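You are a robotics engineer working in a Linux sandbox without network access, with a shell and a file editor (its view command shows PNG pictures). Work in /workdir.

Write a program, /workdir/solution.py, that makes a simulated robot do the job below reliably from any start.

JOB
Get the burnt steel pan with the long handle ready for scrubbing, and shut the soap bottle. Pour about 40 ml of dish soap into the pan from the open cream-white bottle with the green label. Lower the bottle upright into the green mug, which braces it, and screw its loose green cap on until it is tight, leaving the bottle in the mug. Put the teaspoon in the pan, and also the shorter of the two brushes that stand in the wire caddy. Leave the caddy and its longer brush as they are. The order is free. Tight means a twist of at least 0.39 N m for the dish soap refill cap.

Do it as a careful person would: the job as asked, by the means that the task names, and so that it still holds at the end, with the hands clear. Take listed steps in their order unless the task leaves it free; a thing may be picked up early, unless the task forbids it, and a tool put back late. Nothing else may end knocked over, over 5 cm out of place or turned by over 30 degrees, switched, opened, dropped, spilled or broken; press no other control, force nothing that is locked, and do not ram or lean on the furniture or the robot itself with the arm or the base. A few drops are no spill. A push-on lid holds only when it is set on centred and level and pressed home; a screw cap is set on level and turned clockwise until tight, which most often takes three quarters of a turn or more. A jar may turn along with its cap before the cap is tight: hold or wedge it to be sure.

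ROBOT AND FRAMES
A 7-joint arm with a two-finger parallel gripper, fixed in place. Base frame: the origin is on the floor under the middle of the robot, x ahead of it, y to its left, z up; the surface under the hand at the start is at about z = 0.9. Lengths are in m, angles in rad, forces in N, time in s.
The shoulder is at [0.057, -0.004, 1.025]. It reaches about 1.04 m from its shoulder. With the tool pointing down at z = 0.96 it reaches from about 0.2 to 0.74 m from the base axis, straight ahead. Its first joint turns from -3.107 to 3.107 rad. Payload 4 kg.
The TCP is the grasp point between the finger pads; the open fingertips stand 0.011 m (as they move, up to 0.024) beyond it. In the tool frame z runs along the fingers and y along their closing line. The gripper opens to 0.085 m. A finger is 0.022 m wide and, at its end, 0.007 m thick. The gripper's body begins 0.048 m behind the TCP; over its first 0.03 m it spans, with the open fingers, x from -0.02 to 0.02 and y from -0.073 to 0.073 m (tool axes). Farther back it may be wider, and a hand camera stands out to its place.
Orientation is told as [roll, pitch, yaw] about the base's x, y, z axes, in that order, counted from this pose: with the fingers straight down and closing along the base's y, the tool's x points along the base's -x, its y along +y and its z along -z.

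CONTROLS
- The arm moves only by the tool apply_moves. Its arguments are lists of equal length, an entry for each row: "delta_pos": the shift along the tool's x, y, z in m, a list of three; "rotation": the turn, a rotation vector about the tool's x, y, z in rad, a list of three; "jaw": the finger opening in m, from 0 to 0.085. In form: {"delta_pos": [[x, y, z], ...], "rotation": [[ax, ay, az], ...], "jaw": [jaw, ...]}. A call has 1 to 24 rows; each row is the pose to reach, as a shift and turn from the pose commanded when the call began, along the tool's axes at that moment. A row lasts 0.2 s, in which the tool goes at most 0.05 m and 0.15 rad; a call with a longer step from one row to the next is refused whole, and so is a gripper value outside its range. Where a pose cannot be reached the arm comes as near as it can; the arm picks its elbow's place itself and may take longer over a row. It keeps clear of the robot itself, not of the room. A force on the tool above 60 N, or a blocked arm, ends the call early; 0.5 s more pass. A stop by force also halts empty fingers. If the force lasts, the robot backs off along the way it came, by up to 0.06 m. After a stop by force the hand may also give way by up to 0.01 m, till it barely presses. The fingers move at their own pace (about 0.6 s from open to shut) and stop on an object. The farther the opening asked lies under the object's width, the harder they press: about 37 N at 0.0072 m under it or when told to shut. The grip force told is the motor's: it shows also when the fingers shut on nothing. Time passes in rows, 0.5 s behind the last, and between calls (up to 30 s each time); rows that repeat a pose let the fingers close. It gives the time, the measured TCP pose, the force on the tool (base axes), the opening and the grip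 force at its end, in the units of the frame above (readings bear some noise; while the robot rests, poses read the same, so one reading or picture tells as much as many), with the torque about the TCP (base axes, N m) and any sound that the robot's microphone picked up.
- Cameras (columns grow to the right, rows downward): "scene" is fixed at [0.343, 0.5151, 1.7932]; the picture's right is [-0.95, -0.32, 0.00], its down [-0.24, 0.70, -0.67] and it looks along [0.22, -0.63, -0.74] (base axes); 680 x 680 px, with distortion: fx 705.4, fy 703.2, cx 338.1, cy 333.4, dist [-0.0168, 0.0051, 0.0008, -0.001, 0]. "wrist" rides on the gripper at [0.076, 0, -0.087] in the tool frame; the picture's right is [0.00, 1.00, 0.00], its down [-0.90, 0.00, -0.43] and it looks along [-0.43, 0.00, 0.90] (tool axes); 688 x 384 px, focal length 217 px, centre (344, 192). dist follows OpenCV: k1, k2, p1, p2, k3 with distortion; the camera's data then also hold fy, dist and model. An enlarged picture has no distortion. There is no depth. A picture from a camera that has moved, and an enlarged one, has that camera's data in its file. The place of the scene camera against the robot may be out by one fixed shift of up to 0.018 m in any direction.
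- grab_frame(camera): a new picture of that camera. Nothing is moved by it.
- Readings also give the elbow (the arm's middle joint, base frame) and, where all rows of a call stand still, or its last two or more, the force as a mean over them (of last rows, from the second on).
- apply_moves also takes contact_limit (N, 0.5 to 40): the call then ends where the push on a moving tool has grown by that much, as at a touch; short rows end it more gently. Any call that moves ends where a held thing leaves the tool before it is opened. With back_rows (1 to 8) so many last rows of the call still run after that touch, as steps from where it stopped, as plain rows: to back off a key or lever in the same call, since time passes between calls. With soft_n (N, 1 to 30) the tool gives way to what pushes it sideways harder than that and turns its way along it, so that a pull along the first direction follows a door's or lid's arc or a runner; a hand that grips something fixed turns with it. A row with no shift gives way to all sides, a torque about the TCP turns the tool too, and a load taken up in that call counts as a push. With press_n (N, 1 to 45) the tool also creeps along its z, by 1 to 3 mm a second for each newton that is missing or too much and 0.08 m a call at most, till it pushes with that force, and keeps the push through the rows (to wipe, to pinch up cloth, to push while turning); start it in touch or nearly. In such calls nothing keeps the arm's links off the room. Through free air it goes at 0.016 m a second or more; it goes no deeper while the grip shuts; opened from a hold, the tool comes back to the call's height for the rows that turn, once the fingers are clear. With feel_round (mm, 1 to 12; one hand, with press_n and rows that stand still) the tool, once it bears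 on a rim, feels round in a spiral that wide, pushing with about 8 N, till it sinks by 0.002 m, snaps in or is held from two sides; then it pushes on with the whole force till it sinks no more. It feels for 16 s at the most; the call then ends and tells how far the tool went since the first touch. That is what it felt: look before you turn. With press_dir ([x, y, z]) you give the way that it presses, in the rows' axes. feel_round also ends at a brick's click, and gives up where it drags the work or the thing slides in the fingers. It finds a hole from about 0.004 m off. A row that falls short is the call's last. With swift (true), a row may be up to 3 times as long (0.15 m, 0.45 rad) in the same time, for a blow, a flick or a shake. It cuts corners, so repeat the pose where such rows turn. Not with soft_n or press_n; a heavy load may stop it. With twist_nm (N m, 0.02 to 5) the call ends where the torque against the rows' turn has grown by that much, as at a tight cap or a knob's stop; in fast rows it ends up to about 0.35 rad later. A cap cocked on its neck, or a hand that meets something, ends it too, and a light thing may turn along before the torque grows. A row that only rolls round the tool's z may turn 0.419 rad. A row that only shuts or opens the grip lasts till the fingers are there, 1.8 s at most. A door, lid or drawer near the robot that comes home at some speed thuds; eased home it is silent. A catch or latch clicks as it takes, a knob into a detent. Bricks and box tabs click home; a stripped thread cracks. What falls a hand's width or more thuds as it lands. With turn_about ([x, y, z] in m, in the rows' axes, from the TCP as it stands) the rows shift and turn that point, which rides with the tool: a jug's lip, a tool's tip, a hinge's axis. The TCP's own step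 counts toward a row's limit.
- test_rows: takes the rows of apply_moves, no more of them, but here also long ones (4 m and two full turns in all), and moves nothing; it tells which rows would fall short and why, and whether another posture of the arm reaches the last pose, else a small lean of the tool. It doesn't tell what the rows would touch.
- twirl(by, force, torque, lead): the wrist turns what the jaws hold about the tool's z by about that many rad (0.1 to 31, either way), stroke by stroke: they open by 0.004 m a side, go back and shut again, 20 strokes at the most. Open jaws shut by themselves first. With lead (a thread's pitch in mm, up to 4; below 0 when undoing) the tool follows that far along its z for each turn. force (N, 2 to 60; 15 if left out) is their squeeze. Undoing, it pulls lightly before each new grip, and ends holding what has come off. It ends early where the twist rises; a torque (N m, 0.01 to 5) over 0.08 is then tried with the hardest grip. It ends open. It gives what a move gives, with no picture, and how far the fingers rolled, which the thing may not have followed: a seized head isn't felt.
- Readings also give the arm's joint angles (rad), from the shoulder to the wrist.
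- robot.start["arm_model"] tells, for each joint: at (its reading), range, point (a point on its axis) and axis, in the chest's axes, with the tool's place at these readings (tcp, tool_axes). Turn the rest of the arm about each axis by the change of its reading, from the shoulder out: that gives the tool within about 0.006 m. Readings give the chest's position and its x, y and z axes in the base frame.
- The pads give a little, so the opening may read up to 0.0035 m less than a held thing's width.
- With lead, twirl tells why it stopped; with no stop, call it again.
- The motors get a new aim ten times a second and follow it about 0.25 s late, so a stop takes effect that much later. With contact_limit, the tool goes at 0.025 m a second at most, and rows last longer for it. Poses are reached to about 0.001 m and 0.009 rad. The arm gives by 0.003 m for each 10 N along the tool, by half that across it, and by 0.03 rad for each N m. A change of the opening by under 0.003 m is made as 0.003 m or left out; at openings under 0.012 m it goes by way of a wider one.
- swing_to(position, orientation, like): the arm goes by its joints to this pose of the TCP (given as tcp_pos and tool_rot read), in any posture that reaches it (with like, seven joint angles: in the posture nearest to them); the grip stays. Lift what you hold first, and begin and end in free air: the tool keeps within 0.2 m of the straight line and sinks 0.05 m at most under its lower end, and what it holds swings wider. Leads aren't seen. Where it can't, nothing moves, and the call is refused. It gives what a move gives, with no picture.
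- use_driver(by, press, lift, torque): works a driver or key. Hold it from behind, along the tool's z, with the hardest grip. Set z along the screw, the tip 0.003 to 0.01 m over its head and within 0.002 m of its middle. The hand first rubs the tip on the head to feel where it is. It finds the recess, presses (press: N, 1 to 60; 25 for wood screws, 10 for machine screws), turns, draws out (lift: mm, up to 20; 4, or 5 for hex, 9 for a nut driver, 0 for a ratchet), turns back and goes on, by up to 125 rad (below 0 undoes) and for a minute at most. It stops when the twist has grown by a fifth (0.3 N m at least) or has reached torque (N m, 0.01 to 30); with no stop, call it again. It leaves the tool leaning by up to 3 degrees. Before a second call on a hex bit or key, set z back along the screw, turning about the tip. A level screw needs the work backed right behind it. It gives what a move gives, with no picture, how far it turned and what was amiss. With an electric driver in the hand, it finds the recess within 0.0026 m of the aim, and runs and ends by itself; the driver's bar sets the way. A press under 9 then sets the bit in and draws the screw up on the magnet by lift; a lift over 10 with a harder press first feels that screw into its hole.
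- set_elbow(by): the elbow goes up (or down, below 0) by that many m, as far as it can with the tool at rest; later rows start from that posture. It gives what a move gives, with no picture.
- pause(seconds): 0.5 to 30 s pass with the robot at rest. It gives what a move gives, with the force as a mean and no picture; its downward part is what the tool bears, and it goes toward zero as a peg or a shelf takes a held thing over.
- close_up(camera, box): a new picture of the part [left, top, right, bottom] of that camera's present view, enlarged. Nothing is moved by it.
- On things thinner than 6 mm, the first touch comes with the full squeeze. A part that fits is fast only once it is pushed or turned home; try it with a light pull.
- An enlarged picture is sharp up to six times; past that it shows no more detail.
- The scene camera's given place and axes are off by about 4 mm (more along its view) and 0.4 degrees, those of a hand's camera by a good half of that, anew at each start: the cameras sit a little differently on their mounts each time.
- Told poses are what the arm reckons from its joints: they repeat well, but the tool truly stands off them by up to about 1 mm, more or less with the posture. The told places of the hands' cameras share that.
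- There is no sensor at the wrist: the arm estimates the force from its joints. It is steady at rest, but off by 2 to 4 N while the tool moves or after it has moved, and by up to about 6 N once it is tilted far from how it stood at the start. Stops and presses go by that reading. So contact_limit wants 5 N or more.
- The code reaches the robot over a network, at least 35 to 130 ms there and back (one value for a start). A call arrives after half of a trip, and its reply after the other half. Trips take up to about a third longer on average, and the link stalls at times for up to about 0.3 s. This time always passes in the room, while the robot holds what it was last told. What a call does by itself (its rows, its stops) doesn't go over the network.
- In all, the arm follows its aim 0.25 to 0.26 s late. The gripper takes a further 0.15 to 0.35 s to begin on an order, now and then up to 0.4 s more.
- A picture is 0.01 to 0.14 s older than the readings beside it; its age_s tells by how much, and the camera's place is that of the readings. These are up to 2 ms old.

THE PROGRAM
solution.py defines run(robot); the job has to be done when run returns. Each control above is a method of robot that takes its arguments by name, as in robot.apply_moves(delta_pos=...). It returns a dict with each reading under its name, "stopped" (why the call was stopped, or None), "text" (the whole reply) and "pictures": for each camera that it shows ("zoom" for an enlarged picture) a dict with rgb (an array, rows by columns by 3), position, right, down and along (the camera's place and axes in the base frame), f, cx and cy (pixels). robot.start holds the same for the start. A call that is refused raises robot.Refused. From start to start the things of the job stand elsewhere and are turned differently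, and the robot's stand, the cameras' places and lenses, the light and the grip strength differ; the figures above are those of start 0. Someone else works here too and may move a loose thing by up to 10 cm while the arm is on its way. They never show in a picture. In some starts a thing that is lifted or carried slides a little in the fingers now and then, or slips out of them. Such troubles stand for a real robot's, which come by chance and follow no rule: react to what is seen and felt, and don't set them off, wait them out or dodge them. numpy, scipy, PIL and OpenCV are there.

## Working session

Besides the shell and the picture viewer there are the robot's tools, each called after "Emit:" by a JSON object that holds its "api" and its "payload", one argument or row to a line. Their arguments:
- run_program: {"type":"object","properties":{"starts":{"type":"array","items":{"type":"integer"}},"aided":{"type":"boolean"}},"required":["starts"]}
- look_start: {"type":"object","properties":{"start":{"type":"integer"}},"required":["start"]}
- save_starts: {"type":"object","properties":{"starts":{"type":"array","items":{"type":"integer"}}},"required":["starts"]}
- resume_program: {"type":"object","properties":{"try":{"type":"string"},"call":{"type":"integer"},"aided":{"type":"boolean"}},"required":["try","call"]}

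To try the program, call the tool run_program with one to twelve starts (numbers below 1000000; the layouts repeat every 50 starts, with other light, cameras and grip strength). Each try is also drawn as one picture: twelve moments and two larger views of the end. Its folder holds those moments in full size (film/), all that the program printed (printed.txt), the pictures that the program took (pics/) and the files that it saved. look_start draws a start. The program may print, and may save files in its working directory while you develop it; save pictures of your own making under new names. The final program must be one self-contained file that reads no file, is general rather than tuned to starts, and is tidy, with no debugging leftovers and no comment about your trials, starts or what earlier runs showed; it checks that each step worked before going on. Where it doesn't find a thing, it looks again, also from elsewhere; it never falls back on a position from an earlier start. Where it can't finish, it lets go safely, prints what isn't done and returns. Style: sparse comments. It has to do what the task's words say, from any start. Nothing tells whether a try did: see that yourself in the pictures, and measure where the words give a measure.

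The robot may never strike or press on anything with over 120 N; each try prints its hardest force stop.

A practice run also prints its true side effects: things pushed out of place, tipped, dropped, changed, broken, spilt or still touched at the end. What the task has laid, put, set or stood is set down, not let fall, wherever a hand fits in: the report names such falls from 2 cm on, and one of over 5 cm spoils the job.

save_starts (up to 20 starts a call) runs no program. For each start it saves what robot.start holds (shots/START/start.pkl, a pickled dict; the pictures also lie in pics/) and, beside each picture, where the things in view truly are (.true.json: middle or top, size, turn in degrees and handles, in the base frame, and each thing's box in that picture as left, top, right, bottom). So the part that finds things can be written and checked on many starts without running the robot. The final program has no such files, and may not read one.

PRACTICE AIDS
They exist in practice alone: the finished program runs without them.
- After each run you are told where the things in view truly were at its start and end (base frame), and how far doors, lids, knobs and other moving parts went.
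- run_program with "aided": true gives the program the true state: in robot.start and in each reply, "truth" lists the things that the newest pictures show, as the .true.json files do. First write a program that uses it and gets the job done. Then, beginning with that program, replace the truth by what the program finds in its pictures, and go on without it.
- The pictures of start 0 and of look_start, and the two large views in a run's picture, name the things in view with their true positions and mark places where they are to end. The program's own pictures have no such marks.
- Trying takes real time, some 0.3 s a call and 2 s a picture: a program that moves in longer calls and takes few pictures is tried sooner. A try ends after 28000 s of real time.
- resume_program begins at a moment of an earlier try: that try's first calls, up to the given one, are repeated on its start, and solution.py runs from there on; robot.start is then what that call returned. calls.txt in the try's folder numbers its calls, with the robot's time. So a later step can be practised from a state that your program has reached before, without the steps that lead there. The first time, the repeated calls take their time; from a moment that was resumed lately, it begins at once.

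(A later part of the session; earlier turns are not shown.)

Emit:
{"api": "run_program", "payload": {
  "starts": [591,592,593,594,595,596,597,598,599,600,601,602]
}}

```text
start 591: the program ran to its end; ended at 465 s after 305 calls; force stops 0; side effects: none; picture: runs/048_start591/film.png
truly, at the start (base frame, m): dish soap refill bottle middle [0.661, -0.024, 0.995], turned -62.0 degrees; burnt milk pan middle [0.874, -0.236, 0.949], turned -72.0 degrees; used mug middle [0.414, -0.368, 0.947], turned -77.0 degrees; used teaspoon middle [0.636, -0.169, 0.907], turned 46.0 degrees; coconut fibre pot brush middle [0.813, 0.235, 1.004], turned 130.0 degrees; dish soap refill cap middle [0.53, -0.05, 0.909], turned -90.0 degrees
truly, at the end (base frame, m): dish soap refill bottle middle [0.412, -0.348, 1.002], turned -80.0 degrees; burnt milk pan middle [0.874, -0.236, 0.949], turned -72.0 degrees; used mug middle [0.415, -0.366, 0.947], turned -80.0 degrees; used teaspoon middle [0.865, -0.193, 0.948], turned 151.0 degrees; coconut fibre pot brush middle [0.867, -0.159, 0.958], turned 120.0 degrees; soap pump middle [0.842, 0.127, 1.051], slid to -0.0 (shut 0.0, open 0.011); pump collar middle [0.849, 0.126, 0.985], turned -92.0 degrees; soap dispenser middle [0.849, 0.126, 0.98], turned -92.0 degrees; dish soap refill cap middle [0.53, -0.051, 0.909], turned -87.0 degrees; clip jaw middle [0.773, 0.166, 0.924], turned to -0.0 degrees (shut -20.0, open 24.0); wire hanging clip middle [0.797, 0.167, 0.935], turned -90.0 degrees; greasy dinner plate middle [0.625, -0.42, 0.912], turned -90.0 degrees; wire sink caddy middle [0.856, 0.184, 0.958], turned -90.0 degrees; wooden dish brush middle [0.86, 0.245, 1.022], turned 163.0 degrees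; striped knitted scrubber middle [0.778, 0.17, 0.86], its own corners [[0.776, 0.213, 0.814], [0.777, 0.138, 0.805], [0.785, 0.127, 0.906], [0.778, 0.201, 0.915]], 16% lying open; used teacup middle [0.85, -0.515, 0.931], turned -60.0 degrees
truly, parts that move: tap spout turns from 0 (shut) to 55 (open) degrees: 0 at the start, 0 to 0 on the way, 0 at the end; cutlery unit drawer slides from 0 (shut) to 565 (open) mm: 0 at the start, 0 to 0 on the way, 0 at the end; soap pump slides from 0 (shut) to 11 (open) mm: -0 at the start, -0 to -0 on the way, -0 at the end; clip jaw turns from -20 (shut) to 24 (open) degrees: -0 at the start, -0 to -0 on the way, -0 at the end; tap lever turns from 0 (shut) to 18 (open) degrees: 0 at the start, 0 to 0 on the way, 0 at the end; tap heat hub turns from 0 (shut) to 70 (open) degrees: -0 at the start, -0 to -0 on the way, -0 at the end
The soap step was broken off: the bottle was not where the hand went for it.
The cap step was broken off: the cap does not sit level in the hand.
The cap step was broken off: the cap does not sit level in the hand.
The cap step was broken off: the cap does not sit level in the hand.
The cap step was broken off: the cap does not sit level in the hand.
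The cap step was broken off: the cap does not sit level in the hand.
The cap step was broken off: the cap does not sit level in the hand.
Not done: screwing the cap on (the cap does not sit level in the hand).
Soap poured: 40 ml. Twist on the cap: 0.00 N m.

start 592: the program ran to its end; ended at 416 s after 256 calls; force stops 0; side effects: none; picture: runs/048_start592/film.png
truly, at the start (base frame, m): dish soap refill bottle middle [0.553, -0.072, 0.995], turned 91.0 degrees; burnt milk pan middle [0.763, -0.075, 0.949], turned 90.0 degrees; used mug middle [0.348, -0.043, 0.947], turned 172.0 degrees; used teaspoon middle [0.508, -0.206, 0.907], turned -125.0 degrees; coconut fibre pot brush middle [0.763, 0.235, 1.004], turned 130.0 degrees; tap spout middle [0.673, 0.418, 1.193], turned to 0.0 degrees (shut 0.0, open 55.0); dish soap refill cap middle [0.48, -0.05, 0.909], turned -90.0 degrees; wooden dish brush middle [0.81, 0.24, 1.03], turned 146.0 degrees; tap lever middle [0.782, 0.33, 1.033], turned to 0.0 degrees (shut 0.0, open 18.0); clip jaw middle [0.723, 0.166, 0.924], turned to -0.0 degrees (shut -20.0, open 24.0); soap pump middle [0.791, 0.126, 1.051], slid to -0.0 (shut 0.0, open 0.011); tap heat hub middle [0.77, 0.355, 0.997], turned to -0.0 degrees (shut 0.0, open 70.0)
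truly, at the end (base frame, m): dish soap refill bottle middle [0.364, -0.045, 1.002], turned 34.0 degrees; burnt milk pan middle [0.763, -0.076, 0.949], turned 90.0 degrees; used mug middle [0.347, -0.041, 0.947], turned 167.0 degrees; used teaspoon middle [0.767, -0.173, 0.944], turned 169.0 degrees; coconut fibre pot brush middle [0.774, -0.144, 0.957], turned 122.0 degrees; soap pump middle [0.791, 0.128, 1.051], slid to -0.0 (shut 0.0, open 0.011); pump collar middle [0.798, 0.128, 0.985], turned -91.0 degrees; soap dispenser middle [0.798, 0.128, 0.98], turned -91.0 degrees; dish soap refill cap middle [0.364, -0.045, 1.092], turned -41.0 degrees; wire hanging clip middle [0.747, 0.168, 0.935], turned -90.0 degrees; clip jaw middle [0.723, 0.167, 0.924], turned to -0.0 degrees (shut -20.0, open 24.0); greasy dinner plate middle [0.575, -0.42, 0.912], turned -90.0 degrees; wire sink caddy middle [0.805, 0.185, 0.958], turned -90.0 degrees; wooden dish brush middle [0.81, 0.242, 1.03], turned 145.0 degrees; striped knitted scrubber middle [0.729, 0.17, 0.86], its own corners [[0.726, 0.213, 0.813], [0.727, 0.138, 0.805], [0.735, 0.127, 0.906], [0.727, 0.202, 0.914]], 14% lying open; used teacup middle [0.8, -0.515, 0.931], turned -60.0 degrees
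truly, parts that move: tap spout turns from 0 (shut) to 55 (open) degrees: 0 at the start, 0 to 0 on the way, 0 at the end; tap lever turns from 0 (shut) to 18 (open) degrees: 0 at the start, 0 to 0 on the way, 0 at the end; clip jaw turns from -20 (shut) to 24 (open) degrees: -0 at the start, -0 to -0 on the way, -0 at the end; soap pump slides from 0 (shut) to 11 (open) mm: -0 at the start, -0 to -0 on the way, -0 at the end; tap heat hub turns from 0 (shut) to 70 (open) degrees: -0 at the start, -0 to -0 on the way, -0 at the end
Soap poured: 37 ml. Twist on the cap: 0.48 N m.

start 593: the program ran to its end; ended at 679 s after 403 calls; force stops 0; side effects: none; picture: runs/048_start593/film.png
truly, at the start (base frame, m): dish soap refill bottle middle [0.657, -0.086, 0.995], turned -16.0 degrees; burnt milk pan middle [0.86, -0.295, 0.949], turned -84.0 degrees; used mug middle [0.314, -0.2, 0.947], turned 122.0 degrees; used teaspoon middle [0.626, -0.256, 0.907], turned 34.0 degrees; coconut fibre pot brush middle [0.813, 0.185, 1.004], turned 130.0 degrees; dish soap refill cap middle [0.53, -0.1, 0.909], turned -90.0 degrees
truly, at the end (base frame, m): dish soap refill bottle middle [0.36, -0.188, 1.002], turned -17.0 degrees; burnt milk pan middle [0.86, -0.295, 0.949], turned -84.0 degrees; used mug middle [0.355, -0.171, 0.947], turned 106.0 degrees; used teaspoon middle [0.865, -0.24, 0.945], turned 164.0 degrees; coconut fibre pot brush middle [0.869, -0.214, 0.96], turned 106.0 degrees; soap pump middle [0.841, 0.077, 1.051], slid to -0.0 (shut 0.0, open 0.011); pump collar middle [0.848, 0.076, 0.985], turned -91.0 degrees; soap dispenser middle [0.848, 0.076, 0.98], turned -91.0 degrees; wire hanging clip middle [0.797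, 0.117, 0.935], turned -90.0 degrees; clip jaw middle [0.773, 0.116, 0.924], turned to -0.0 degrees (shut -20.0, open 24.0); greasy dinner plate middle [0.625, -0.47, 0.912], turned -90.0 degrees; dish soap refill cap middle [0.36, -0.188, 1.092], turned -111.0 degrees; wooden dish brush middle [0.86, 0.19, 1.03], turned 145.0 degrees; wire sink caddy middle [0.855, 0.134, 0.958], turned -90.0 degrees; striped knitted scrubber middle [0.779, 0.12, 0.86], its own corners [[0.776, 0.163, 0.813], [0.777, 0.087, 0.805], [0.785, 0.077, 0.906], [0.777, 0.151, 0.915]], 14% lying open; used teacup middle [0.85, -0.565, 0.931], turned -60.0 degrees
truly, parts that move: tap spout turns from 0 (shut) to 55 (open) degrees: 0 at the start, 0 to 0 on the way, 0 at the end; cutlery unit drawer slides from 0 (shut) to 565 (open) mm: 0 at the start, 0 to 0 on the way, 0 at the end; soap pump slides from 0 (shut) to 11 (open) mm: -0 at the start, -0 to -0 on the way, -0 at the end; clip jaw turns from -20 (shut) to 24 (open) degrees: -0 at the start, -0 to -0 on the way, -0 at the end; tap lever turns from 0 (shut) to 18 (open) degrees: 0 at the start, 0 to 0 on the way, 0 at the end; tap heat hub turns from 0 (shut) to 70 (open) degrees: -0 at the start, -0 to -0 on the way, -0 at the end
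The soap step was broken off: stopped in row 3: the arm was blocked (upper arm on something outside).
The soap step was broken off: stopped in row 3: the arm was blocked (upper arm on something outside).
The soap step was broken off: stopped in row 1: the arm was blocked (upper arm on something outside).
The soap step was broken off: the mug has been moved.
Soap poured: 39 ml. Twist on the cap: 0.48 N m.

start 594: the program ran to its end; ended at 466 s after 298 calls; force stops 0; side effects: none; picture: runs/048_start594/film.png
truly, at the start (base frame, m): dish soap refill bottle middle [0.708, -0.056, 0.995], turned -11.0 degrees; burnt milk pan middle [0.859, -0.111, 0.949], turned -78.0 degrees; used mug middle [0.274, -0.137, 0.947], turned 170.0 degrees; used teaspoon middle [0.623, -0.15, 0.907], turned -6.0 degrees; coconut fibre pot brush middle [0.813, 0.235, 1.004], turned 130.0 degrees; tap spout middle [0.723, 0.418, 1.193], turned to 0.0 degrees (shut 0.0, open 55.0)
truly, at the end (base frame, m): dish soap refill bottle middle [0.292, -0.14, 1.002], turned -108.0 degrees; burnt milk pan middle [0.859, -0.111, 0.949], turned -78.0 degrees; used mug middle [0.275, -0.136, 0.947], turned 165.0 degrees; used teaspoon middle [0.852, -0.046, 0.941], turned 22.0 degrees; coconut fibre pot brush middle [0.854, -0.02, 0.964], turned 121.0 degrees; soap pump middle [0.841, 0.127, 1.051], slid to -0.0 (shut 0.0, open 0.011); pump collar middle [0.848, 0.127, 0.985], turned -91.0 degrees; soap dispenser middle [0.848, 0.127, 0.98], turned -91.0 degrees; wooden dish brush middle [0.86, 0.241, 1.03], turned 145.0 degrees; wire hanging clip middle [0.797, 0.168, 0.935], turned -90.0 degrees; clip jaw middle [0.772, 0.167, 0.924], turned to -0.0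 degrees (shut -20.0, open 24.0); wire sink caddy middle [0.855, 0.185, 0.958], turned -90.0 degrees; striped knitted scrubber middle [0.779, 0.17, 0.86], its own corners [[0.776, 0.213, 0.813], [0.778, 0.138, 0.805], [0.785, 0.127, 0.906], [0.777, 0.201, 0.914]], 14% lying open; wooden chopping board middle [0.931, 0.31, 1.093], turned -90.0 degrees; tap lever middle [0.832, 0.33, 1.033], turned to 0.0 degrees (shut 0.0, open 18.0); tap heat hub middle [0.82, 0.355, 0.997], turned to -0.0 degrees (shut 0.0, open 70.0)
truly, parts that move: tap spout turns from 0 (shut) to 55 (open) degrees: 0 at the start, 0 to 0 on the way, 0 at the end; cutlery unit drawer slides from 0 (shut) to 565 (open) mm: 0 at the start, 0 to 0 on the way, 0 at the end; soap pump slides from 0 (shut) to 11 (open) mm: -0 at the start, -0 to -0 on the way, -0 at the end; clip jaw turns from -20 (shut) to 24 (open) degrees: -0 at the start, -0 to -0 on the way, -0 at the end; tap lever turns from 0 (shut) to 18 (open) degrees: 0 at the start, 0 to 0 on the way, 0 at the end; tap heat hub turns from 0 (shut) to 70 (open) degrees: -0 at the start, -0 to -0 on the way, -0 at the end
Soap poured: 41 ml. Twist on the cap: 0.53 N m.

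start 595: the program ran to its end; ended at 462 s after 266 calls; force stops 0; side effects: none; picture: runs/048_start595/film.png
truly, at the start (base frame, m): dish soap refill bottle middle [0.607, -0.24, 0.995], turned 42.0 degrees; burnt milk pan middle [0.763, -0.175, 0.949], turned 90.0 degrees; used mug middle [0.299, -0.399, 0.947], turned -87.0 degrees; used teaspoon middle [0.51, -0.34, 0.907], turned -10.0 degrees; coconut fibre pot brush middle [0.762, 0.135, 1.004], turned 130.0 degrees; dish soap refill cap middle [0.48, -0.15, 0.909], turned -90.0 degrees; tap spout middle [0.673, 0.318, 1.193], turned to 0.0 degrees (shut 0.0, open 55.0); soap pump middle [0.791, 0.026, 1.051], slid to -0.0 (shut 0.0, open 0.011); clip jaw middle [0.723, 0.066, 0.924], turned to -0.0 degrees (shut -20.0, open 24.0)
truly, at the end (base frame, m): dish soap refill bottle middle [0.298, -0.381, 1.002], turned -33.0 degrees; burnt milk pan middle [0.763, -0.175, 0.949], turned 90.0 degrees; used mug middle [0.297, -0.399, 0.947], turned -92.0 degrees; used teaspoon middle [0.769, -0.277, 0.947], turned 161.0 degrees; coconut fibre pot brush middle [0.773, -0.248, 0.956], turned 109.0 degrees; soap pump middle [0.79, 0.029, 1.051], slid to -0.0 (shut 0.0, open 0.011); pump collar middle [0.797, 0.028, 0.985], turned -91.0 degrees; soap dispenser middle [0.797, 0.028, 0.98], turned -91.0 degrees; wire hanging clip middle [0.746, 0.069, 0.935], turned -90.0 degrees; clip jaw middle [0.722, 0.068, 0.924], turned to -0.0 degrees (shut -20.0, open 24.0); wire sink caddy middle [0.804, 0.086, 0.958], turned -90.0 degrees; greasy dinner plate middle [0.575, -0.52, 0.912], turned -90.0 degrees; wooden dish brush middle [0.809, 0.142, 1.03], turned 145.0 degrees;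 striped knitted scrubber middle [0.729, 0.071, 0.859], its own corners [[0.726, 0.114, 0.813], [0.728, 0.038, 0.805], [0.735, 0.028, 0.906], [0.727, 0.102, 0.914]], 12% lying open; used teacup middle [0.8, -0.615, 0.931], turned -60.0 degrees; dish soap refill cap middle [0.298, -0.381, 1.092], turned -111.0 degrees
truly, parts that move: tap spout turns from 0 (shut) to 55 (open) degrees: 0 at the start, 0 to 0 on the way, 0 at the end; soap pump slides from 0 (shut) to 11 (open) mm: -0 at the start, -0 to -0 on the way, -0 at the end; clip jaw turns from -20 (shut) to 24 (open) degrees: -0 at the start, -0 to -0 on the way, -0 at the end; cutlery unit drawer slides from 0 (shut) to 565 (open) mm: 0 at the start, 0 to 0 on the way, 0 at the end; tap lever turns from 0 (shut) to 18 (open) degrees: 0 at the start, 0 to 0 on the way, 0 at the end; tap heat hub turns from 0 (shut) to 70 (open) degrees: -0 at the start, -0 to -0 on the way, -0 at the end
The soap step was broken off: the dose is not measured out.
Soap poured: 38 ml. Twist on the cap: 0.54 N m.

start 596: the program ran to its end; ended at 465 s after 275 calls; force stops 0; side effects: none; picture: runs/048_start596/film.png
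truly, at the start (base frame, m): dish soap refill bottle middle [0.589, -0.211, 0.995], turned 81.0 degrees; burnt milk pan middle [0.805, -0.142, 0.949], turned 96.0 degrees; used mug middle [0.28, -0.326, 0.947], turned -74.0 degrees; used teaspoon middle [0.617, -0.134, 0.907], turned -179.0 degrees; coconut fibre pot brush middle [0.762, 0.185, 1.004], turned 130.0 degrees; dish soap refill cap middle [0.48, -0.1, 0.909], turned -90.0 degrees
truly, at the end (base frame, m): burnt milk pan middle [0.805, -0.142, 0.949], turned 96.0 degrees; used mug middle [0.279, -0.328, 0.947], turned -78.0 degrees; used teaspoon middle [0.819, -0.242, 0.946], turned 165.0 degrees; coconut fibre pot brush middle [0.827, -0.211, 0.96], turned 88.0 degrees; soap pump middle [0.791, 0.077, 1.051], slid to -0.0 (shut 0.0, open 0.011); pump collar middle [0.798, 0.077, 0.985], turned -91.0 degrees; soap dispenser middle [0.798, 0.077, 0.98], turned -91.0 degrees; wire hanging clip middle [0.747, 0.118, 0.935], turned -90.0 degrees; clip jaw middle [0.723, 0.117, 0.924], turned to -0.0 degrees (shut -20.0, open 24.0); wooden dish brush middle [0.81, 0.191, 1.03], turned 145.0 degrees; wire sink caddy middle [0.805, 0.134, 0.958], turned -90.0 degrees; used teacup middle [0.8, -0.565, 0.931], turned -60.0 degrees; greasy dinner plate middle [0.575, -0.47, 0.912], turned -90.0 degrees; striped knitted scrubber middle [0.729, 0.12, 0.86], its own corners [[0.726, 0.163, 0.813], [0.727, 0.088, 0.805], [0.735, 0.077, 0.906], [0.728, 0.151, 0.915]], 15% lying open
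truly, parts that move: tap spout turns from 0 (shut) to 55 (open) degrees: 0 at the start, 0 to 0 on the way, 0 at the end; soap pump slides from 0 (shut) to 11 (open) mm: -0 at the start, -0 to -0 on the way, -0 at the end; cutlery unit drawer slides from 0 (shut) to 565 (open) mm: 0 at the start, 0 to 0 on the way, 0 at the end; clip jaw turns from -20 (shut) to 24 (open) degrees: -0 at the start, -0 to -0 on the way, -0 at the end; tap lever turns from 0 (shut) to 18 (open) degrees: 0 at the start, 0 to 0 on the way, 0 at the end; tap heat hub turns from 0 (shut) to 70 (open) degrees: -0 at the start, -0 to -0 on the way, -0 at the end
The soap step was broken off: the dose is not measured out.
Soap poured: 38 ml. Twist on the cap: 0.46 N m.

start 597: the program ran to its end; ended at 424 s after 249 calls; force stops 0; side effects: none; picture: runs/048_start597/film.png
truly, at the start (base frame, m): dish soap refill bottle middle [0.555, -0.077, 0.995], turned -19.0 degrees; burnt milk pan middle [0.763, -0.075, 0.949], turned 90.0 degrees; used mug middle [0.254, -0.298, 0.947], turned 120.0 degrees; used teaspoon middle [0.606, -0.224, 0.907], turned -166.0 degrees; coconut fibre pot brush middle [0.762, 0.235, 1.004], turned 130.0 degrees; dish soap refill cap middle [0.48, -0.05, 0.909], turned -90.0 degrees; greasy dinner plate middle [0.575, -0.42, 0.912], turned -90.0 degrees
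truly, at the end (base frame, m): dish soap refill bottle middle [0.262, -0.313, 1.002], turned -119.0 degrees; burnt milk pan middle [0.763, -0.075, 0.949], turned 90.0 degrees; used mug middle [0.255, -0.297, 0.947], turned 114.0 degrees; used teaspoon middle [0.769, -0.174, 0.945], turned 167.0 degrees; coconut fibre pot brush middle [0.773, -0.145, 0.957], turned 120.0 degrees; soap pump middle [0.791, 0.127, 1.051], slid to -0.0 (shut 0.0, open 0.011); pump collar middle [0.798, 0.127, 0.985], turned -91.0 degrees; soap dispenser middle [0.798, 0.127, 0.98], turned -91.0 degrees; wire hanging clip middle [0.747, 0.167, 0.935], turned -90.0 degrees; clip jaw middle [0.723, 0.167, 0.924], turned to -0.0 degrees (shut -20.0, open 24.0); greasy dinner plate middle [0.575, -0.42, 0.912], turned -90.0 degrees; wire sink caddy middle [0.805, 0.184, 0.958], turned -90.0 degrees; wooden dish brush middle [0.811, 0.241, 1.03], turned 145.0 degrees; striped knitted scrubber middle [0.729, 0.17, 0.86], its own corners [[0.726, 0.213, 0.813], [0.727, 0.138, 0.805], [0.735, 0.127, 0.906], [0.727, 0.201, 0.915]], 14% lying open; used teacup middle [0.8, -0.515, 0.931], turned -60.0 degrees
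truly, parts that move: tap spout turns from 0 (shut) to 55 (open) degrees: 0 at the start, 0 to 0 on the way, 0 at the end; soap pump slides from 0 (shut) to 11 (open) mm: -0 at the start, -0 to -0 on the way, -0 at the end; cutlery unit drawer slides from 0 (shut) to 565 (open) mm: 0 at the start, 0 to 0 on the way, 0 at the end; clip jaw turns from -20 (shut) to 24 (open) degrees: -0 at the start, -0 to -0 on the way, -0 at the end; tap lever turns from 0 (shut) to 18 (open) degrees: 0 at the start, 0 to 0 on the way, 0 at the end; tap heat hub turns from 0 (shut) to 70 (open) degrees: -0 at the start, -0 to -0 on the way, -0 at the end
Soap poured: 41 ml. Twist on the cap: 0.56 N m.

start 598: the program ran to its end; ended at 500 s after 281 calls; force stops 0; side effects: none; picture: runs/048_start598/film.png
truly, at the start (base frame, m): dish soap refill bottle middle [0.567, -0.132, 0.995], turned 51.0 degrees; burnt milk pan middle [0.813, -0.075, 0.949], turned 90.0 degrees; used mug middle [0.317, -0.089, 0.947], turned 91.0 degrees; used teaspoon middle [0.56, -0.24, 0.907], turned -10.0 degrees; coconut fibre pot brush middle [0.813, 0.235, 1.004], turned 130.0 degrees; tap spout middle [0.723, 0.418, 1.193], turned to 0.0 degrees (shut 0.0, open 55.0); dish soap refill cap middle [0.53, -0.05, 0.909], turned -90.0 degrees
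truly, at the end (base frame, m): dish soap refill bottle middle [0.319, -0.109, 1.002], turned -21.0 degrees; burnt milk pan middle [0.813, -0.075, 0.949], turned 90.0 degrees; used mug middle [0.32, -0.09, 0.947], turned 86.0 degrees; used teaspoon middle [0.817, -0.177, 0.945], turned 169.0 degrees; coconut fibre pot brush middle [0.823, -0.146, 0.957], turned 121.0 degrees; soap pump middle [0.841, 0.126, 1.051], slid to -0.0 (shut 0.0, open 0.011); pump collar middle [0.848, 0.126, 0.985], turned -91.0 degrees; soap dispenser middle [0.848, 0.126, 0.98], turned -91.0 degrees; wire hanging clip middle [0.797, 0.167, 0.935], turned -90.0 degrees; clip jaw middle [0.773, 0.166, 0.924], turned to -0.0 degrees (shut -20.0, open 24.0); greasy dinner plate middle [0.625, -0.42, 0.912], turned -90.0 degrees; wooden dish brush middle [0.86, 0.24, 1.03], turned 146.0 degrees; wire sink caddy middle [0.855, 0.184, 0.958], turned -90.0 degrees; used teacup middle [0.85, -0.515, 0.931], turned -60.0 degrees; striped knitted scrubber middle [0.779, 0.17, 0.86], its own corners [[0.776, 0.213, 0.813], [0.777, 0.137, 0.805], [0.785, 0.126, 0.906], [0.778, 0.201, 0.915]], 15% lying open
truly, parts that move: tap spout turns from 0 (shut) to 55 (open) degrees: 0 at the start, 0 to 0 on the way, 0 at the end; cutlery unit drawer slides from 0 (shut) to 565 (open) mm: 0 at the start, 0 to 0 on the way, 0 at the end; soap pump slides from 0 (shut) to 11 (open) mm: -0 at the start, -0 to -0 on the way, -0 at the end; clip jaw turns from -20 (shut) to 24 (open) degrees: -0 at the start, -0 to -0 on the way, -0 at the end; tap lever turns from 0 (shut) to 18 (open) degrees: 0 at the start, 0 to 0 on the way, 0 at the end; tap heat hub turns from 0 (shut) to 70 (open) degrees: -0 at the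 start, -0 to -0 on the way, -0 at the end
The spoon step was broken off: the spoon was not where the hand went for it.
Soap poured: 37 ml. Twist on the cap: 0.46 N m.

start 599: the program ran to its end; ended at 435 s after 267 calls; force stops 0; side effects: none; picture: runs/048_start599/film.png
truly, at the start (base frame, m): dish soap refill bottle middle [0.559, -0.124, 0.995], turned -54.0 degrees; burnt milk pan middle [0.763, -0.175, 0.949], turned 90.0 degrees; used mug middle [0.209, -0.205, 0.947], turned -84.0 degrees; used teaspoon middle [0.474, -0.286, 0.907], turned -99.0 degrees; coconut fibre pot brush middle [0.762, 0.135, 1.004], turned 130.0 degrees; dish soap refill cap middle [0.48, -0.15, 0.909], turned -90.0 degrees; tap spout middle [0.673, 0.318, 1.193], turned to 0.0 degrees (shut 0.0, open 55.0); soap pump middle [0.791, 0.026, 1.051], slid to -0.0 (shut 0.0, open 0.011); clip jaw middle [0.723, 0.066, 0.924], turned to -0.0 degrees (shut -20.0, open 24.0)
truly, at the end (base frame, m): dish soap refill bottle middle [0.208, -0.187, 1.002], turned -162.0 degrees; burnt milk pan middle [0.763, -0.175, 0.949], turned 90.0 degrees; used mug middle [0.208, -0.206, 0.947], turned -91.0 degrees; used teaspoon middle [0.766, -0.276, 0.946], turned 161.0 degrees; coconut fibre pot brush middle [0.775, -0.245, 0.957], turned 112.0 degrees; soap pump middle [0.79, 0.029, 1.051], slid to -0.0 (shut 0.0, open 0.011); pump collar middle [0.797, 0.029, 0.985], turned -91.0 degrees; soap dispenser middle [0.797, 0.029, 0.98], turned -91.0 degrees; wire hanging clip middle [0.746, 0.069, 0.935], turned -90.0 degrees; clip jaw middle [0.722, 0.068, 0.923], turned to -0.0 degrees (shut -20.0, open 24.0); wire sink caddy middle [0.804, 0.086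, 0.958], turned -90.0 degrees; greasy dinner plate middle [0.575, -0.52, 0.912], turned -90.0 degrees; wooden dish brush middle [0.809, 0.143, 1.03], turned 145.0 degrees; striped knitted scrubber middle [0.729, 0.071, 0.859], its own corners [[0.726, 0.114, 0.813], [0.728, 0.039, 0.805], [0.735, 0.028, 0.906], [0.727, 0.103, 0.914]], 12% lying open; used teacup middle [0.8, -0.615, 0.931], turned -60.0 degrees
truly, parts that move: tap spout turns from 0 (shut) to 55 (open) degrees: 0 at the start, 0 to 0 on the way, 0 at the end; soap pump slides from 0 (shut) to 11 (open) mm: -0 at the start, -0 to -0 on the way, -0 at the end; clip jaw turns from -20 (shut) to 24 (open) degrees: -0 at the start, -0 to -0 on the way, -0 at the end; cutlery unit drawer slides from 0 (shut) to 565 (open) mm: 0 at the start, 0 to 0 on the way, 0 at the end; tap lever turns from 0 (shut) to 18 (open) degrees: 0 at the start, 0 to 0 on the way, 0 at the end; tap heat hub turns from 0 (shut) to 70 (open) degrees: -0 at the start, -0 to -0 on the way, -0 at the end
Soap poured: 38 ml. Twist on the cap: 0.53 N m.

start 600: the program ran to its end; ended at 476 s after 301 calls; force stops 0; side effects: none; picture: runs/048_start600/film.png
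truly, at the start (base frame, m): dish soap refill bottle middle [0.472, -0.226, 0.995], turned 100.0 degrees; burnt milk pan middle [0.763, -0.175, 0.949], turned 90.0 degrees; used mug middle [0.291, -0.138, 0.947], turned -135.0 degrees; used teaspoon middle [0.587, -0.284, 0.907], turned -101.0 degrees; coconut fibre pot brush middle [0.763, 0.135, 1.004], turned 130.0 degrees; dish soap refill cap middle [0.48, -0.15, 0.909], turned -90.0 degrees
truly, at the end (base frame, m): dish soap refill bottle middle [0.303, -0.127, 1.002], turned 33.0 degrees; burnt milk pan middle [0.763, -0.175, 0.949], turned 90.0 degrees; used mug middle [0.29, -0.138, 0.947], turned -140.0 degrees; used teaspoon middle [0.767, -0.276, 0.946], turned 161.0 degrees; coconut fibre pot brush middle [0.774, -0.247, 0.957], turned 109.0 degrees; soap pump middle [0.791, 0.027, 1.051], slid to -0.0 (shut 0.0, open 0.011); pump collar middle [0.798, 0.027, 0.985], turned -91.0 degrees; soap dispenser middle [0.798, 0.027, 0.98], turned -91.0 degrees; wire hanging clip middle [0.747, 0.067, 0.935], turned -90.0 degrees; clip jaw middle [0.723, 0.067, 0.924], turned to -0.0 degrees (shut -20.0, open 24.0); wire sink caddy middle [0.805, 0.084, 0.958], turned -90.0 degrees; greasy dinner plate middle [0.575, -0.52, 0.912], turned -90.0 degrees; wooden dish brush middle [0.811, 0.141, 1.03], turned 146.0 degrees; striped knitted scrubber middle [0.729, 0.07, 0.86], its own corners [[0.726, 0.113, 0.813], [0.728, 0.038, 0.805], [0.735, 0.027, 0.906], [0.727, 0.101, 0.915]], 14% lying open; dish soap refill cap middle [0.303, -0.127, 1.092], turned -93.0 degrees; used teacup middle [0.8, -0.615, 0.931], turned -60.0 degrees
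truly, parts that move: tap spout turns from 0 (shut) to 55 (open) degrees: 0 at the start, 0 to 0 on the way, 0 at the end; soap pump slides from 0 (shut) to 11 (open) mm: -0 at the start, -0 to -0 on the way, -0 at the end; clip jaw turns from -20 (shut) to 24 (open) degrees: -0 at the start, -0 to -0 on the way, -0 at the end; tap lever turns from 0 (shut) to 18 (open) degrees: 0 at the start, 0 to 0 on the way, 0 at the end; tap heat hub turns from 0 (shut) to 70 (open) degrees: -0 at the start, -0 to -0 on the way, -0 at the end
The soap step was broken off: the dose is not measured out.
Soap poured: 37 ml. Twist on the cap: 0.53 N m.

start 601: the program ran to its end; ended at 556 s after 334 calls; force stops 0; side effects: none; picture: runs/048_start601/film.png
truly, at the start (base frame, m): dish soap refill bottle middle [0.551, -0.194, 0.995], turned 156.0 degrees; burnt milk pan middle [0.763, -0.125, 0.949], turned 90.0 degrees; used mug middle [0.237, -0.161, 0.947], turned 8.0 degrees; used teaspoon middle [0.465, -0.278, 0.907], turned -2.0 degrees; coconut fibre pot brush middle [0.762, 0.185, 1.004], turned 130.0 degrees; dish soap refill cap middle [0.48, -0.1, 0.909], turned -90.0 degrees
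truly, at the end (base frame, m): dish soap refill bottle middle [0.219, -0.165, 1.002], turned 51.0 degrees; burnt milk pan middle [0.763, -0.125, 0.949], turned 90.0 degrees; used mug middle [0.237, -0.164, 0.947], turned 3.0 degrees; used teaspoon middle [0.769, -0.225, 0.946], turned 166.0 degrees; coconut fibre pot brush middle [0.774, -0.196, 0.957], turned 118.0 degrees; soap pump middle [0.79, 0.078, 1.051], slid to -0.0 (shut 0.0, open 0.011); pump collar middle [0.797, 0.078, 0.985], turned -91.0 degrees; soap dispenser middle [0.797, 0.078, 0.98], turned -91.0 degrees; wire hanging clip middle [0.746, 0.118, 0.935], turned -90.0 degrees; clip jaw middle [0.722, 0.117, 0.923], turned to -0.0 degrees (shut -20.0, open 24.0); greasy dinner plate middle [0.575, -0.47, 0.912], turned -90.0 degrees; wire sink caddy middle [0.804, 0.136, 0.958], turned -90.0 degrees; wooden dish brush middle [0.809, 0.192, 1.03], turned 145.0 degrees; striped knitted scrubber middle [0.729, 0.121, 0.859], its own corners [[0.726, 0.164, 0.813], [0.728, 0.089, 0.805], [0.735, 0.078, 0.906], [0.727, 0.152, 0.914]], 13% lying open; used teacup middle [0.8, -0.565, 0.931], turned -60.0 degrees
truly, parts that move: tap spout turns from 0 (shut) to 55 (open) degrees: 0 at the start, 0 to 0 on the way, 0 at the end; soap pump slides from 0 (shut) to 11 (open) mm: -0 at the start, -0 to -0 on the way, -0 at the end; clip jaw turns from -20 (shut) to 24 (open) degrees: -0 at the start, -0 to -0 on the way, -0 at the end; cutlery unit drawer slides from 0 (shut) to 565 (open) mm: 0 at the start, 0 to 0 on the way, 0 at the end; tap lever turns from 0 (shut) to 18 (open) degrees: 0 at the start, 0 to 0 on the way, 0 at the end; tap heat hub turns from 0 (shut) to 70 (open) degrees: -0 at the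 start, -0 to -0 on the way, -0 at the end
The soap step was broken off: the dose is not measured out.
The soap step was broken off: the dose is not measured out.
Soap poured: 39 ml. Twist on the cap: 0.47 N m.

start 602: the program ran to its end; ended at 419 s after 251 calls; force stops 0; side effects: none; picture: runs/048_start602/film.png
truly, at the start (base frame, m): dish soap refill bottle middle [0.584, -0.068, 0.995], turned 106.0 degrees; burnt milk pan middle [0.763, -0.125, 0.949], turned 90.0 degrees; used mug middle [0.225, -0.411, 0.947], turned 64.0 degrees; used teaspoon middle [0.512, -0.262, 0.907], turned -146.0 degrees; coconut fibre pot brush middle [0.763, 0.185, 1.004], turned 130.0 degrees; dish soap refill cap middle [0.48, -0.1, 0.909], turned -90.0 degrees
truly, at the end (base frame, m): dish soap refill bottle middle [0.22, -0.428, 1.002], turned -7.0 degrees; burnt milk pan middle [0.763, -0.125, 0.949], turned 90.0 degrees; used mug middle [0.229, -0.412, 0.947], turned 62.0 degrees; used teaspoon middle [0.769, -0.225, 0.946], turned 165.0 degrees; coconut fibre pot brush middle [0.773, -0.196, 0.957], turned 117.0 degrees; soap pump middle [0.791, 0.078, 1.051], slid to -0.0 (shut 0.0, open 0.011); pump collar middle [0.798, 0.077, 0.985], turned -91.0 degrees; soap dispenser middle [0.798, 0.077, 0.98], turned -91.0 degrees; wire hanging clip middle [0.746, 0.118, 0.935], turned -90.0 degrees; clip jaw middle [0.722, 0.117, 0.924], turned to -0.0 degrees (shut -20.0, open 24.0); greasy dinner plate middle [0.575, -0.47, 0.912], turned -90.0 degrees; wire sink caddy middle [0.805, 0.135, 0.958], turned -90.0 degrees; wooden dish brush middle [0.809, 0.191, 1.03], turned 146.0 degrees; striped knitted scrubber middle [0.729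, 0.12, 0.86], its own corners [[0.726, 0.163, 0.813], [0.728, 0.088, 0.805], [0.735, 0.077, 0.906], [0.727, 0.151, 0.914]], 13% lying open; used teacup middle [0.8, -0.565, 0.931], turned -60.0 degrees
truly, parts that move: tap spout turns from 0 (shut) to 55 (open) degrees: 0 at the start, 0 to 0 on the way, 0 at the end; soap pump slides from 0 (shut) to 11 (open) mm: -0 at the start, -0 to -0 on the way, -0 at the end; cutlery unit drawer slides from 0 (shut) to 565 (open) mm: 0 at the start, 0 to 0 on the way, 0 at the end; clip jaw turns from -20 (shut) to 24 (open) degrees: -0 at the start, -0 to -0 on the way, -0 at the end; tap lever turns from 0 (shut) to 18 (open) degrees: 0 at the start, 0 to 0 on the way, 0 at the end; tap heat hub turns from 0 (shut) to 70 (open) degrees: -0 at the start, -0 to -0 on the way, -0 at the end
Soap poured: 39 ml. Twist on the cap: 0.54 N m.
```

```bash
cd /workdir; grep -n "def held_cap" -A32 dev/src/e_eyes.py; grep -n "def cap_grasp" -A28 dev/src/f_plan.py; grep -n "def cap_outline\|def fit_cap" -A22 dev/src/d_fit.py; ls runs/048_start591/pics | grep png | tr '\n' ' ' | cut -c1-3000
```

```text
322:    def held_cap(self, under):
323-        """The middle of the held cap's opening in the tool's axes, found by shifting it at its height."""
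324-        p, R = self.arm.p, self.arm.R
325-        foot, way = p + R @ under, unit(np.cross(R[:, 1], UP))
326-        view = self.close_up(foot + CAP_H / 2 * UP, 0.035, masked=False)
327-        view.hide(NOTHING, [block @ R.T + p for block in hand_blocks(self.arm.width)])
328-        shift, share = fit_outline([view], lambda x, _: cap_outline(view, foot + x[0] * way + x[1] * R[:, 1], foot),
329-                                   [0, 0], [0.01, 0.002], (0.008, 0.004, 0.002, 0.001))
330-        log("held cap", (1000 * shift).round(2), round(share, 2))
331-        if share < 0.4:
332-            raise Trouble("the cap does not sit level in the hand")
333-        return under + shift[0] * R.T @ way
334-
335-    def cap_on_bottle(self):
336-        """Measures the bottle by the cap on it; False where none is there."""
337-        found = fit_capped(self.glance("bottle"), self.world.at["bottle"])
338-        if found:
339-            self.world.note("bottle", *found)
340-        return bool(found)
341-
342-    def pan_floor(self):
343-        """The floor of the pan as seen from above."""
344-        self.find("pan")
345-        return counter_map(self.glance("pan"), above(self.world.at["pan"], PAN_FLOOR), 0.06, 0.001)
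100:    def cap_grasp(self):
101-        cap = self.world.at["cap"]
102-        options = []
103-        for offset in np.arange(-2.4, 2.41, 0.3):
104-            for tilt in (0.0, 0.2, -0.2, 0.4, -0.4, 0.6):
105-                R = tool_axes(self.radial(cap) + offset, tilt)
106-                grasp = cap + (0.0105 + 0.005 * abs(tilt)) * UP - (0.0165 - 0.008 * abs(tilt)) * R[:, 2]
107-                options.append((0.03 * abs(offset) + 0.8 * abs(tilt), [(grasp - 0.06 * R[:, 2], R), (grasp, R)], None))
108-        return self.arm.choose(options, skip=("cap", "counter"), jaw=JAWS["cap"], enough=0.02)[0]
109-
110-    def cap_turn(self, opening):
111-        """A grasp of the fallen cap, and the pose in which it rests a quarter turn nearer to lying on its opening."""
112-        cap, flat = self.world.at["cap"], opening[2] > 0.5
113-
114-        def resting(R, opening):
115-            middle = above(cap, CAP_R * np.hypot(*opening[:2]) + CAP_H / 2 * abs(opening[2]))
116-            return middle + (0.004 if flat else -0.004) * opening - 0.0175 * R[:, 2], R
117-
118-        options = []
119-        for azimuth in azimuth_of(opening) + np.arange(0, 2 * np.pi, np.pi / 6 if flat else np.pi):
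120-            for first, last in ((0.9, -0.67), (-0.67, 0.9), (0.55, -0.67), (-0.35, 0.9)):
121-                (p, R), after = resting(tool_axes(azimuth, first), opening), tool_axes(azimuth, last)
122-                turned = after @ R.T @ opening
123-                if turned[2] < (0.05 if flat else -0.9):
124-                    ready = p - 0.04 * R[:, 2] + 0.03 * UP
125-                    options.append((1.57 - abs(first - last), [(ready, R), (p, R)], resting(after, turned)))
126-        return self.arm.choose(options, skip=("cap", "counter"), jaw=JAWS["cap"], enough=0.02)
127-
128-    def free_spot(self, radius):
33:def fit_capped(view, foot):
34-    """The bottle as the cap on its neck shows it, or None."""
35-    cap, score = peak(lambda places: cap_score(view, places), patch(foot + (CAPPED_H - CAP_H) * UP, 0.024, 0.002))
36-    if score < 0.7:
37-        return None
38-    xy, share = fit_outline([view], lambda x, _: cap_outline(view, np.r_[x, cap[2]], cap), cap[:2], [0.01] * 2,
39-                            (0.008, 0.006, 0.003, 0.002))
40-    log("capped", round(score, 2), round(share, 2), xy.round(4))
41-    return (np.r_[xy, foot[2]], None) if share > 0.4 else None
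42-
43-
44-def fit_bottle(view, foot, _):
45-    mouth, score = peak(lambda places: mouth_score(view, places), patch(foot + BOTTLE_H * UP, 0.028, 0.0007))
46-    log("score", round(score, 2))
47-    if score < 0.45:
48-        return fit_capped(view, foot)
49-    xy = fit_outline([view], lambda x, _: mouth_outline(np.r_[x, mouth[2]]), mouth[:2], [0.002] * 2, (0.001, 0.0005))[0]
50-    return np.r_[xy, foot[2]], None
51-
52-
53-def mug_rim_score(view, places):
54-    """How much a thin green ring stands out round each place."""
55-    blur = 0.0006 * view.scale(places.mean(0))
--
107:def fit_cap(view, place, facing):
108-    """The loose cap. It has a facing, that of its axis, only where it lies on its side."""
109-    raised = (0.0 if facing is None else CAP_R - CAP_H / 2) * UP
110-    place, score = peak(lambda places: cap_score(view, places + raised), patch(place, 0.03, 0.003))
111-    middle, narrow, way = cap_blob(view, place + raised + CAP_H / 2 * UP)
112-    log("score", round(score, 2), round(narrow, 4))
113-    if score < 0.35 or not 0.007 < narrow < 0.023:
114-        return None
115-    sight = unit(view.position - middle)
116-    if sight[2] > 0.93 and view.position[2] > COUNTER + 0.26:
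117-        facing = None if narrow > 0.88 * CAP_R else azimuth_of(way)
118-    height = COUNTER + (CAP_H / 2 if facing is None else CAP_R)
119-    return above(middle + sight * (height - middle[2]) / sight[2]), facing
120-
121-
122:def cap_outline(view, foot, seen_at):
123-    """An upright cap's outline: its lower edge on the side that faces the camera, its upper edge on the other."""
124-    points, outward, measure = circle(foot, CAP_R - 0.0003, lambda _, over_red, over_blue: over_red + over_blue)
125-    away = outward @ (view.position - seen_at) < CAP_R
126-    return [(points + np.outer(away, CAP_H * UP), outward, measure)]
127-
128-
129-def cap_hollowness(view, face, axis):
130-    """How much a rim stands out from the middle of one of the cap's faces."""
131-    def contrast(places):
132-        inner, rim = (view.sample(places[:, None] + circle(0, radius, None, axis, count=32)[0], 1.5)
133-                      for radius in (0.0135, 0.0167))
134-        return average(ramp(np.abs(rim[0] - inner[0]), 0.05, 0.25) * ramp(green(*rim), 0.08, 0.16))
135-
136-    return peak(contrast, face + patch(0, 0.001, 0.0005) @ turn_between(UP, axis).T)[1]
137-
138-
139-def fit_spoon(view, place, facing):
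140-    """The middle of the spoon and the azimuth of its bowl; only a picture from afar tells its two ends apart."""
141-    swing = 180.0 if view.position[2] > COUNTER + 0.22 else 12.0
142-    for half, step, turns in ((0.03, 0.002, np.arange(-swing, swing + 1, 6.0)), (0.005, 0.001, np.arange(-6.0, 6.1, 1.5))):
143-        scores, facings = spoon_scores([view], place, half, step, (facing or 0.0) + np.radians(turns))
144-        place, facing = patch(place, half, step)[scores.argmax()], facings[scores.argmax()]
000_scene.png 000_wrist.png 003_wrist.png 005_wrist.png 013_wrist.png 016_wrist.png 022_wrist.png 023_scene.png 032_wrist.png 035_wrist.png 037_zoom.png 040_zoom.png 043_zoom.png 044_scene.png 046_zoom.png 049_zoom.png 051_zoom.png 054_zoom.png 056_zoom.png 057_scene.png 058_zoom.png 059_scene.png 061_zoom.png 062_scene.png 064_zoom.png 068_zoom.png 074_zoom.png 075_scene.png 077_zoom.png 078_scene.png 080_zoom.png 088_zoom.png 092_zoom.png 094_scene.png 101_zoom.png 103_zoom.png 106_scene.png 113_zoom.png 115_zoom.png 118_scene.png 125_zoom.png 127_scene.png 128_zoom.png 134_scene.png 137_wrist.png 138_scene.png 140_zoom.png 141_zoom.png 143_zoom.png 144_zoom.png 147_zoom.png 151_zoom.png 153_zoom.png 162_zoom.png 163_zoom.png 165_zoom.png 166_zoom.png 169_zoom.png 171_zoom.png 173_zoom.png 182_zoom.png 183_zoom.png 185_zoom.png 186_zoom.png 190_zoom.png 193_zoom.png 195_zoom.png 204_zoom.png 205_zoom.png 207_zoom.png 208_zoom.png 211_zoom.png 215_zoom.png 217_zoom.png 225_zoom.png 226_zoom.png 229_zoom.png 230_zoom.png 233_zoom.png 235_zoom.png 237_zoom.png 246_zoom.png 247_zoom.png 250_zoom.png 251_zoom.png 254_zoom.png 258_zoom.png 260_zoom.png 269_zoom.png 270_scene.png 271_zoom.png 273_zoom.png 276_zoom.png 283_zoom.png 289_scene.png 292_scene.png 297_zoom.png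 298_scene.png 299_zoom.png 300_zoom.png 301_scene.png 302_zoom.png 308_zoom.png 311_zoom.png 323_scene.png 326_scene.png 331_zoom.png 332_scene.png 333_zoom.png 
```

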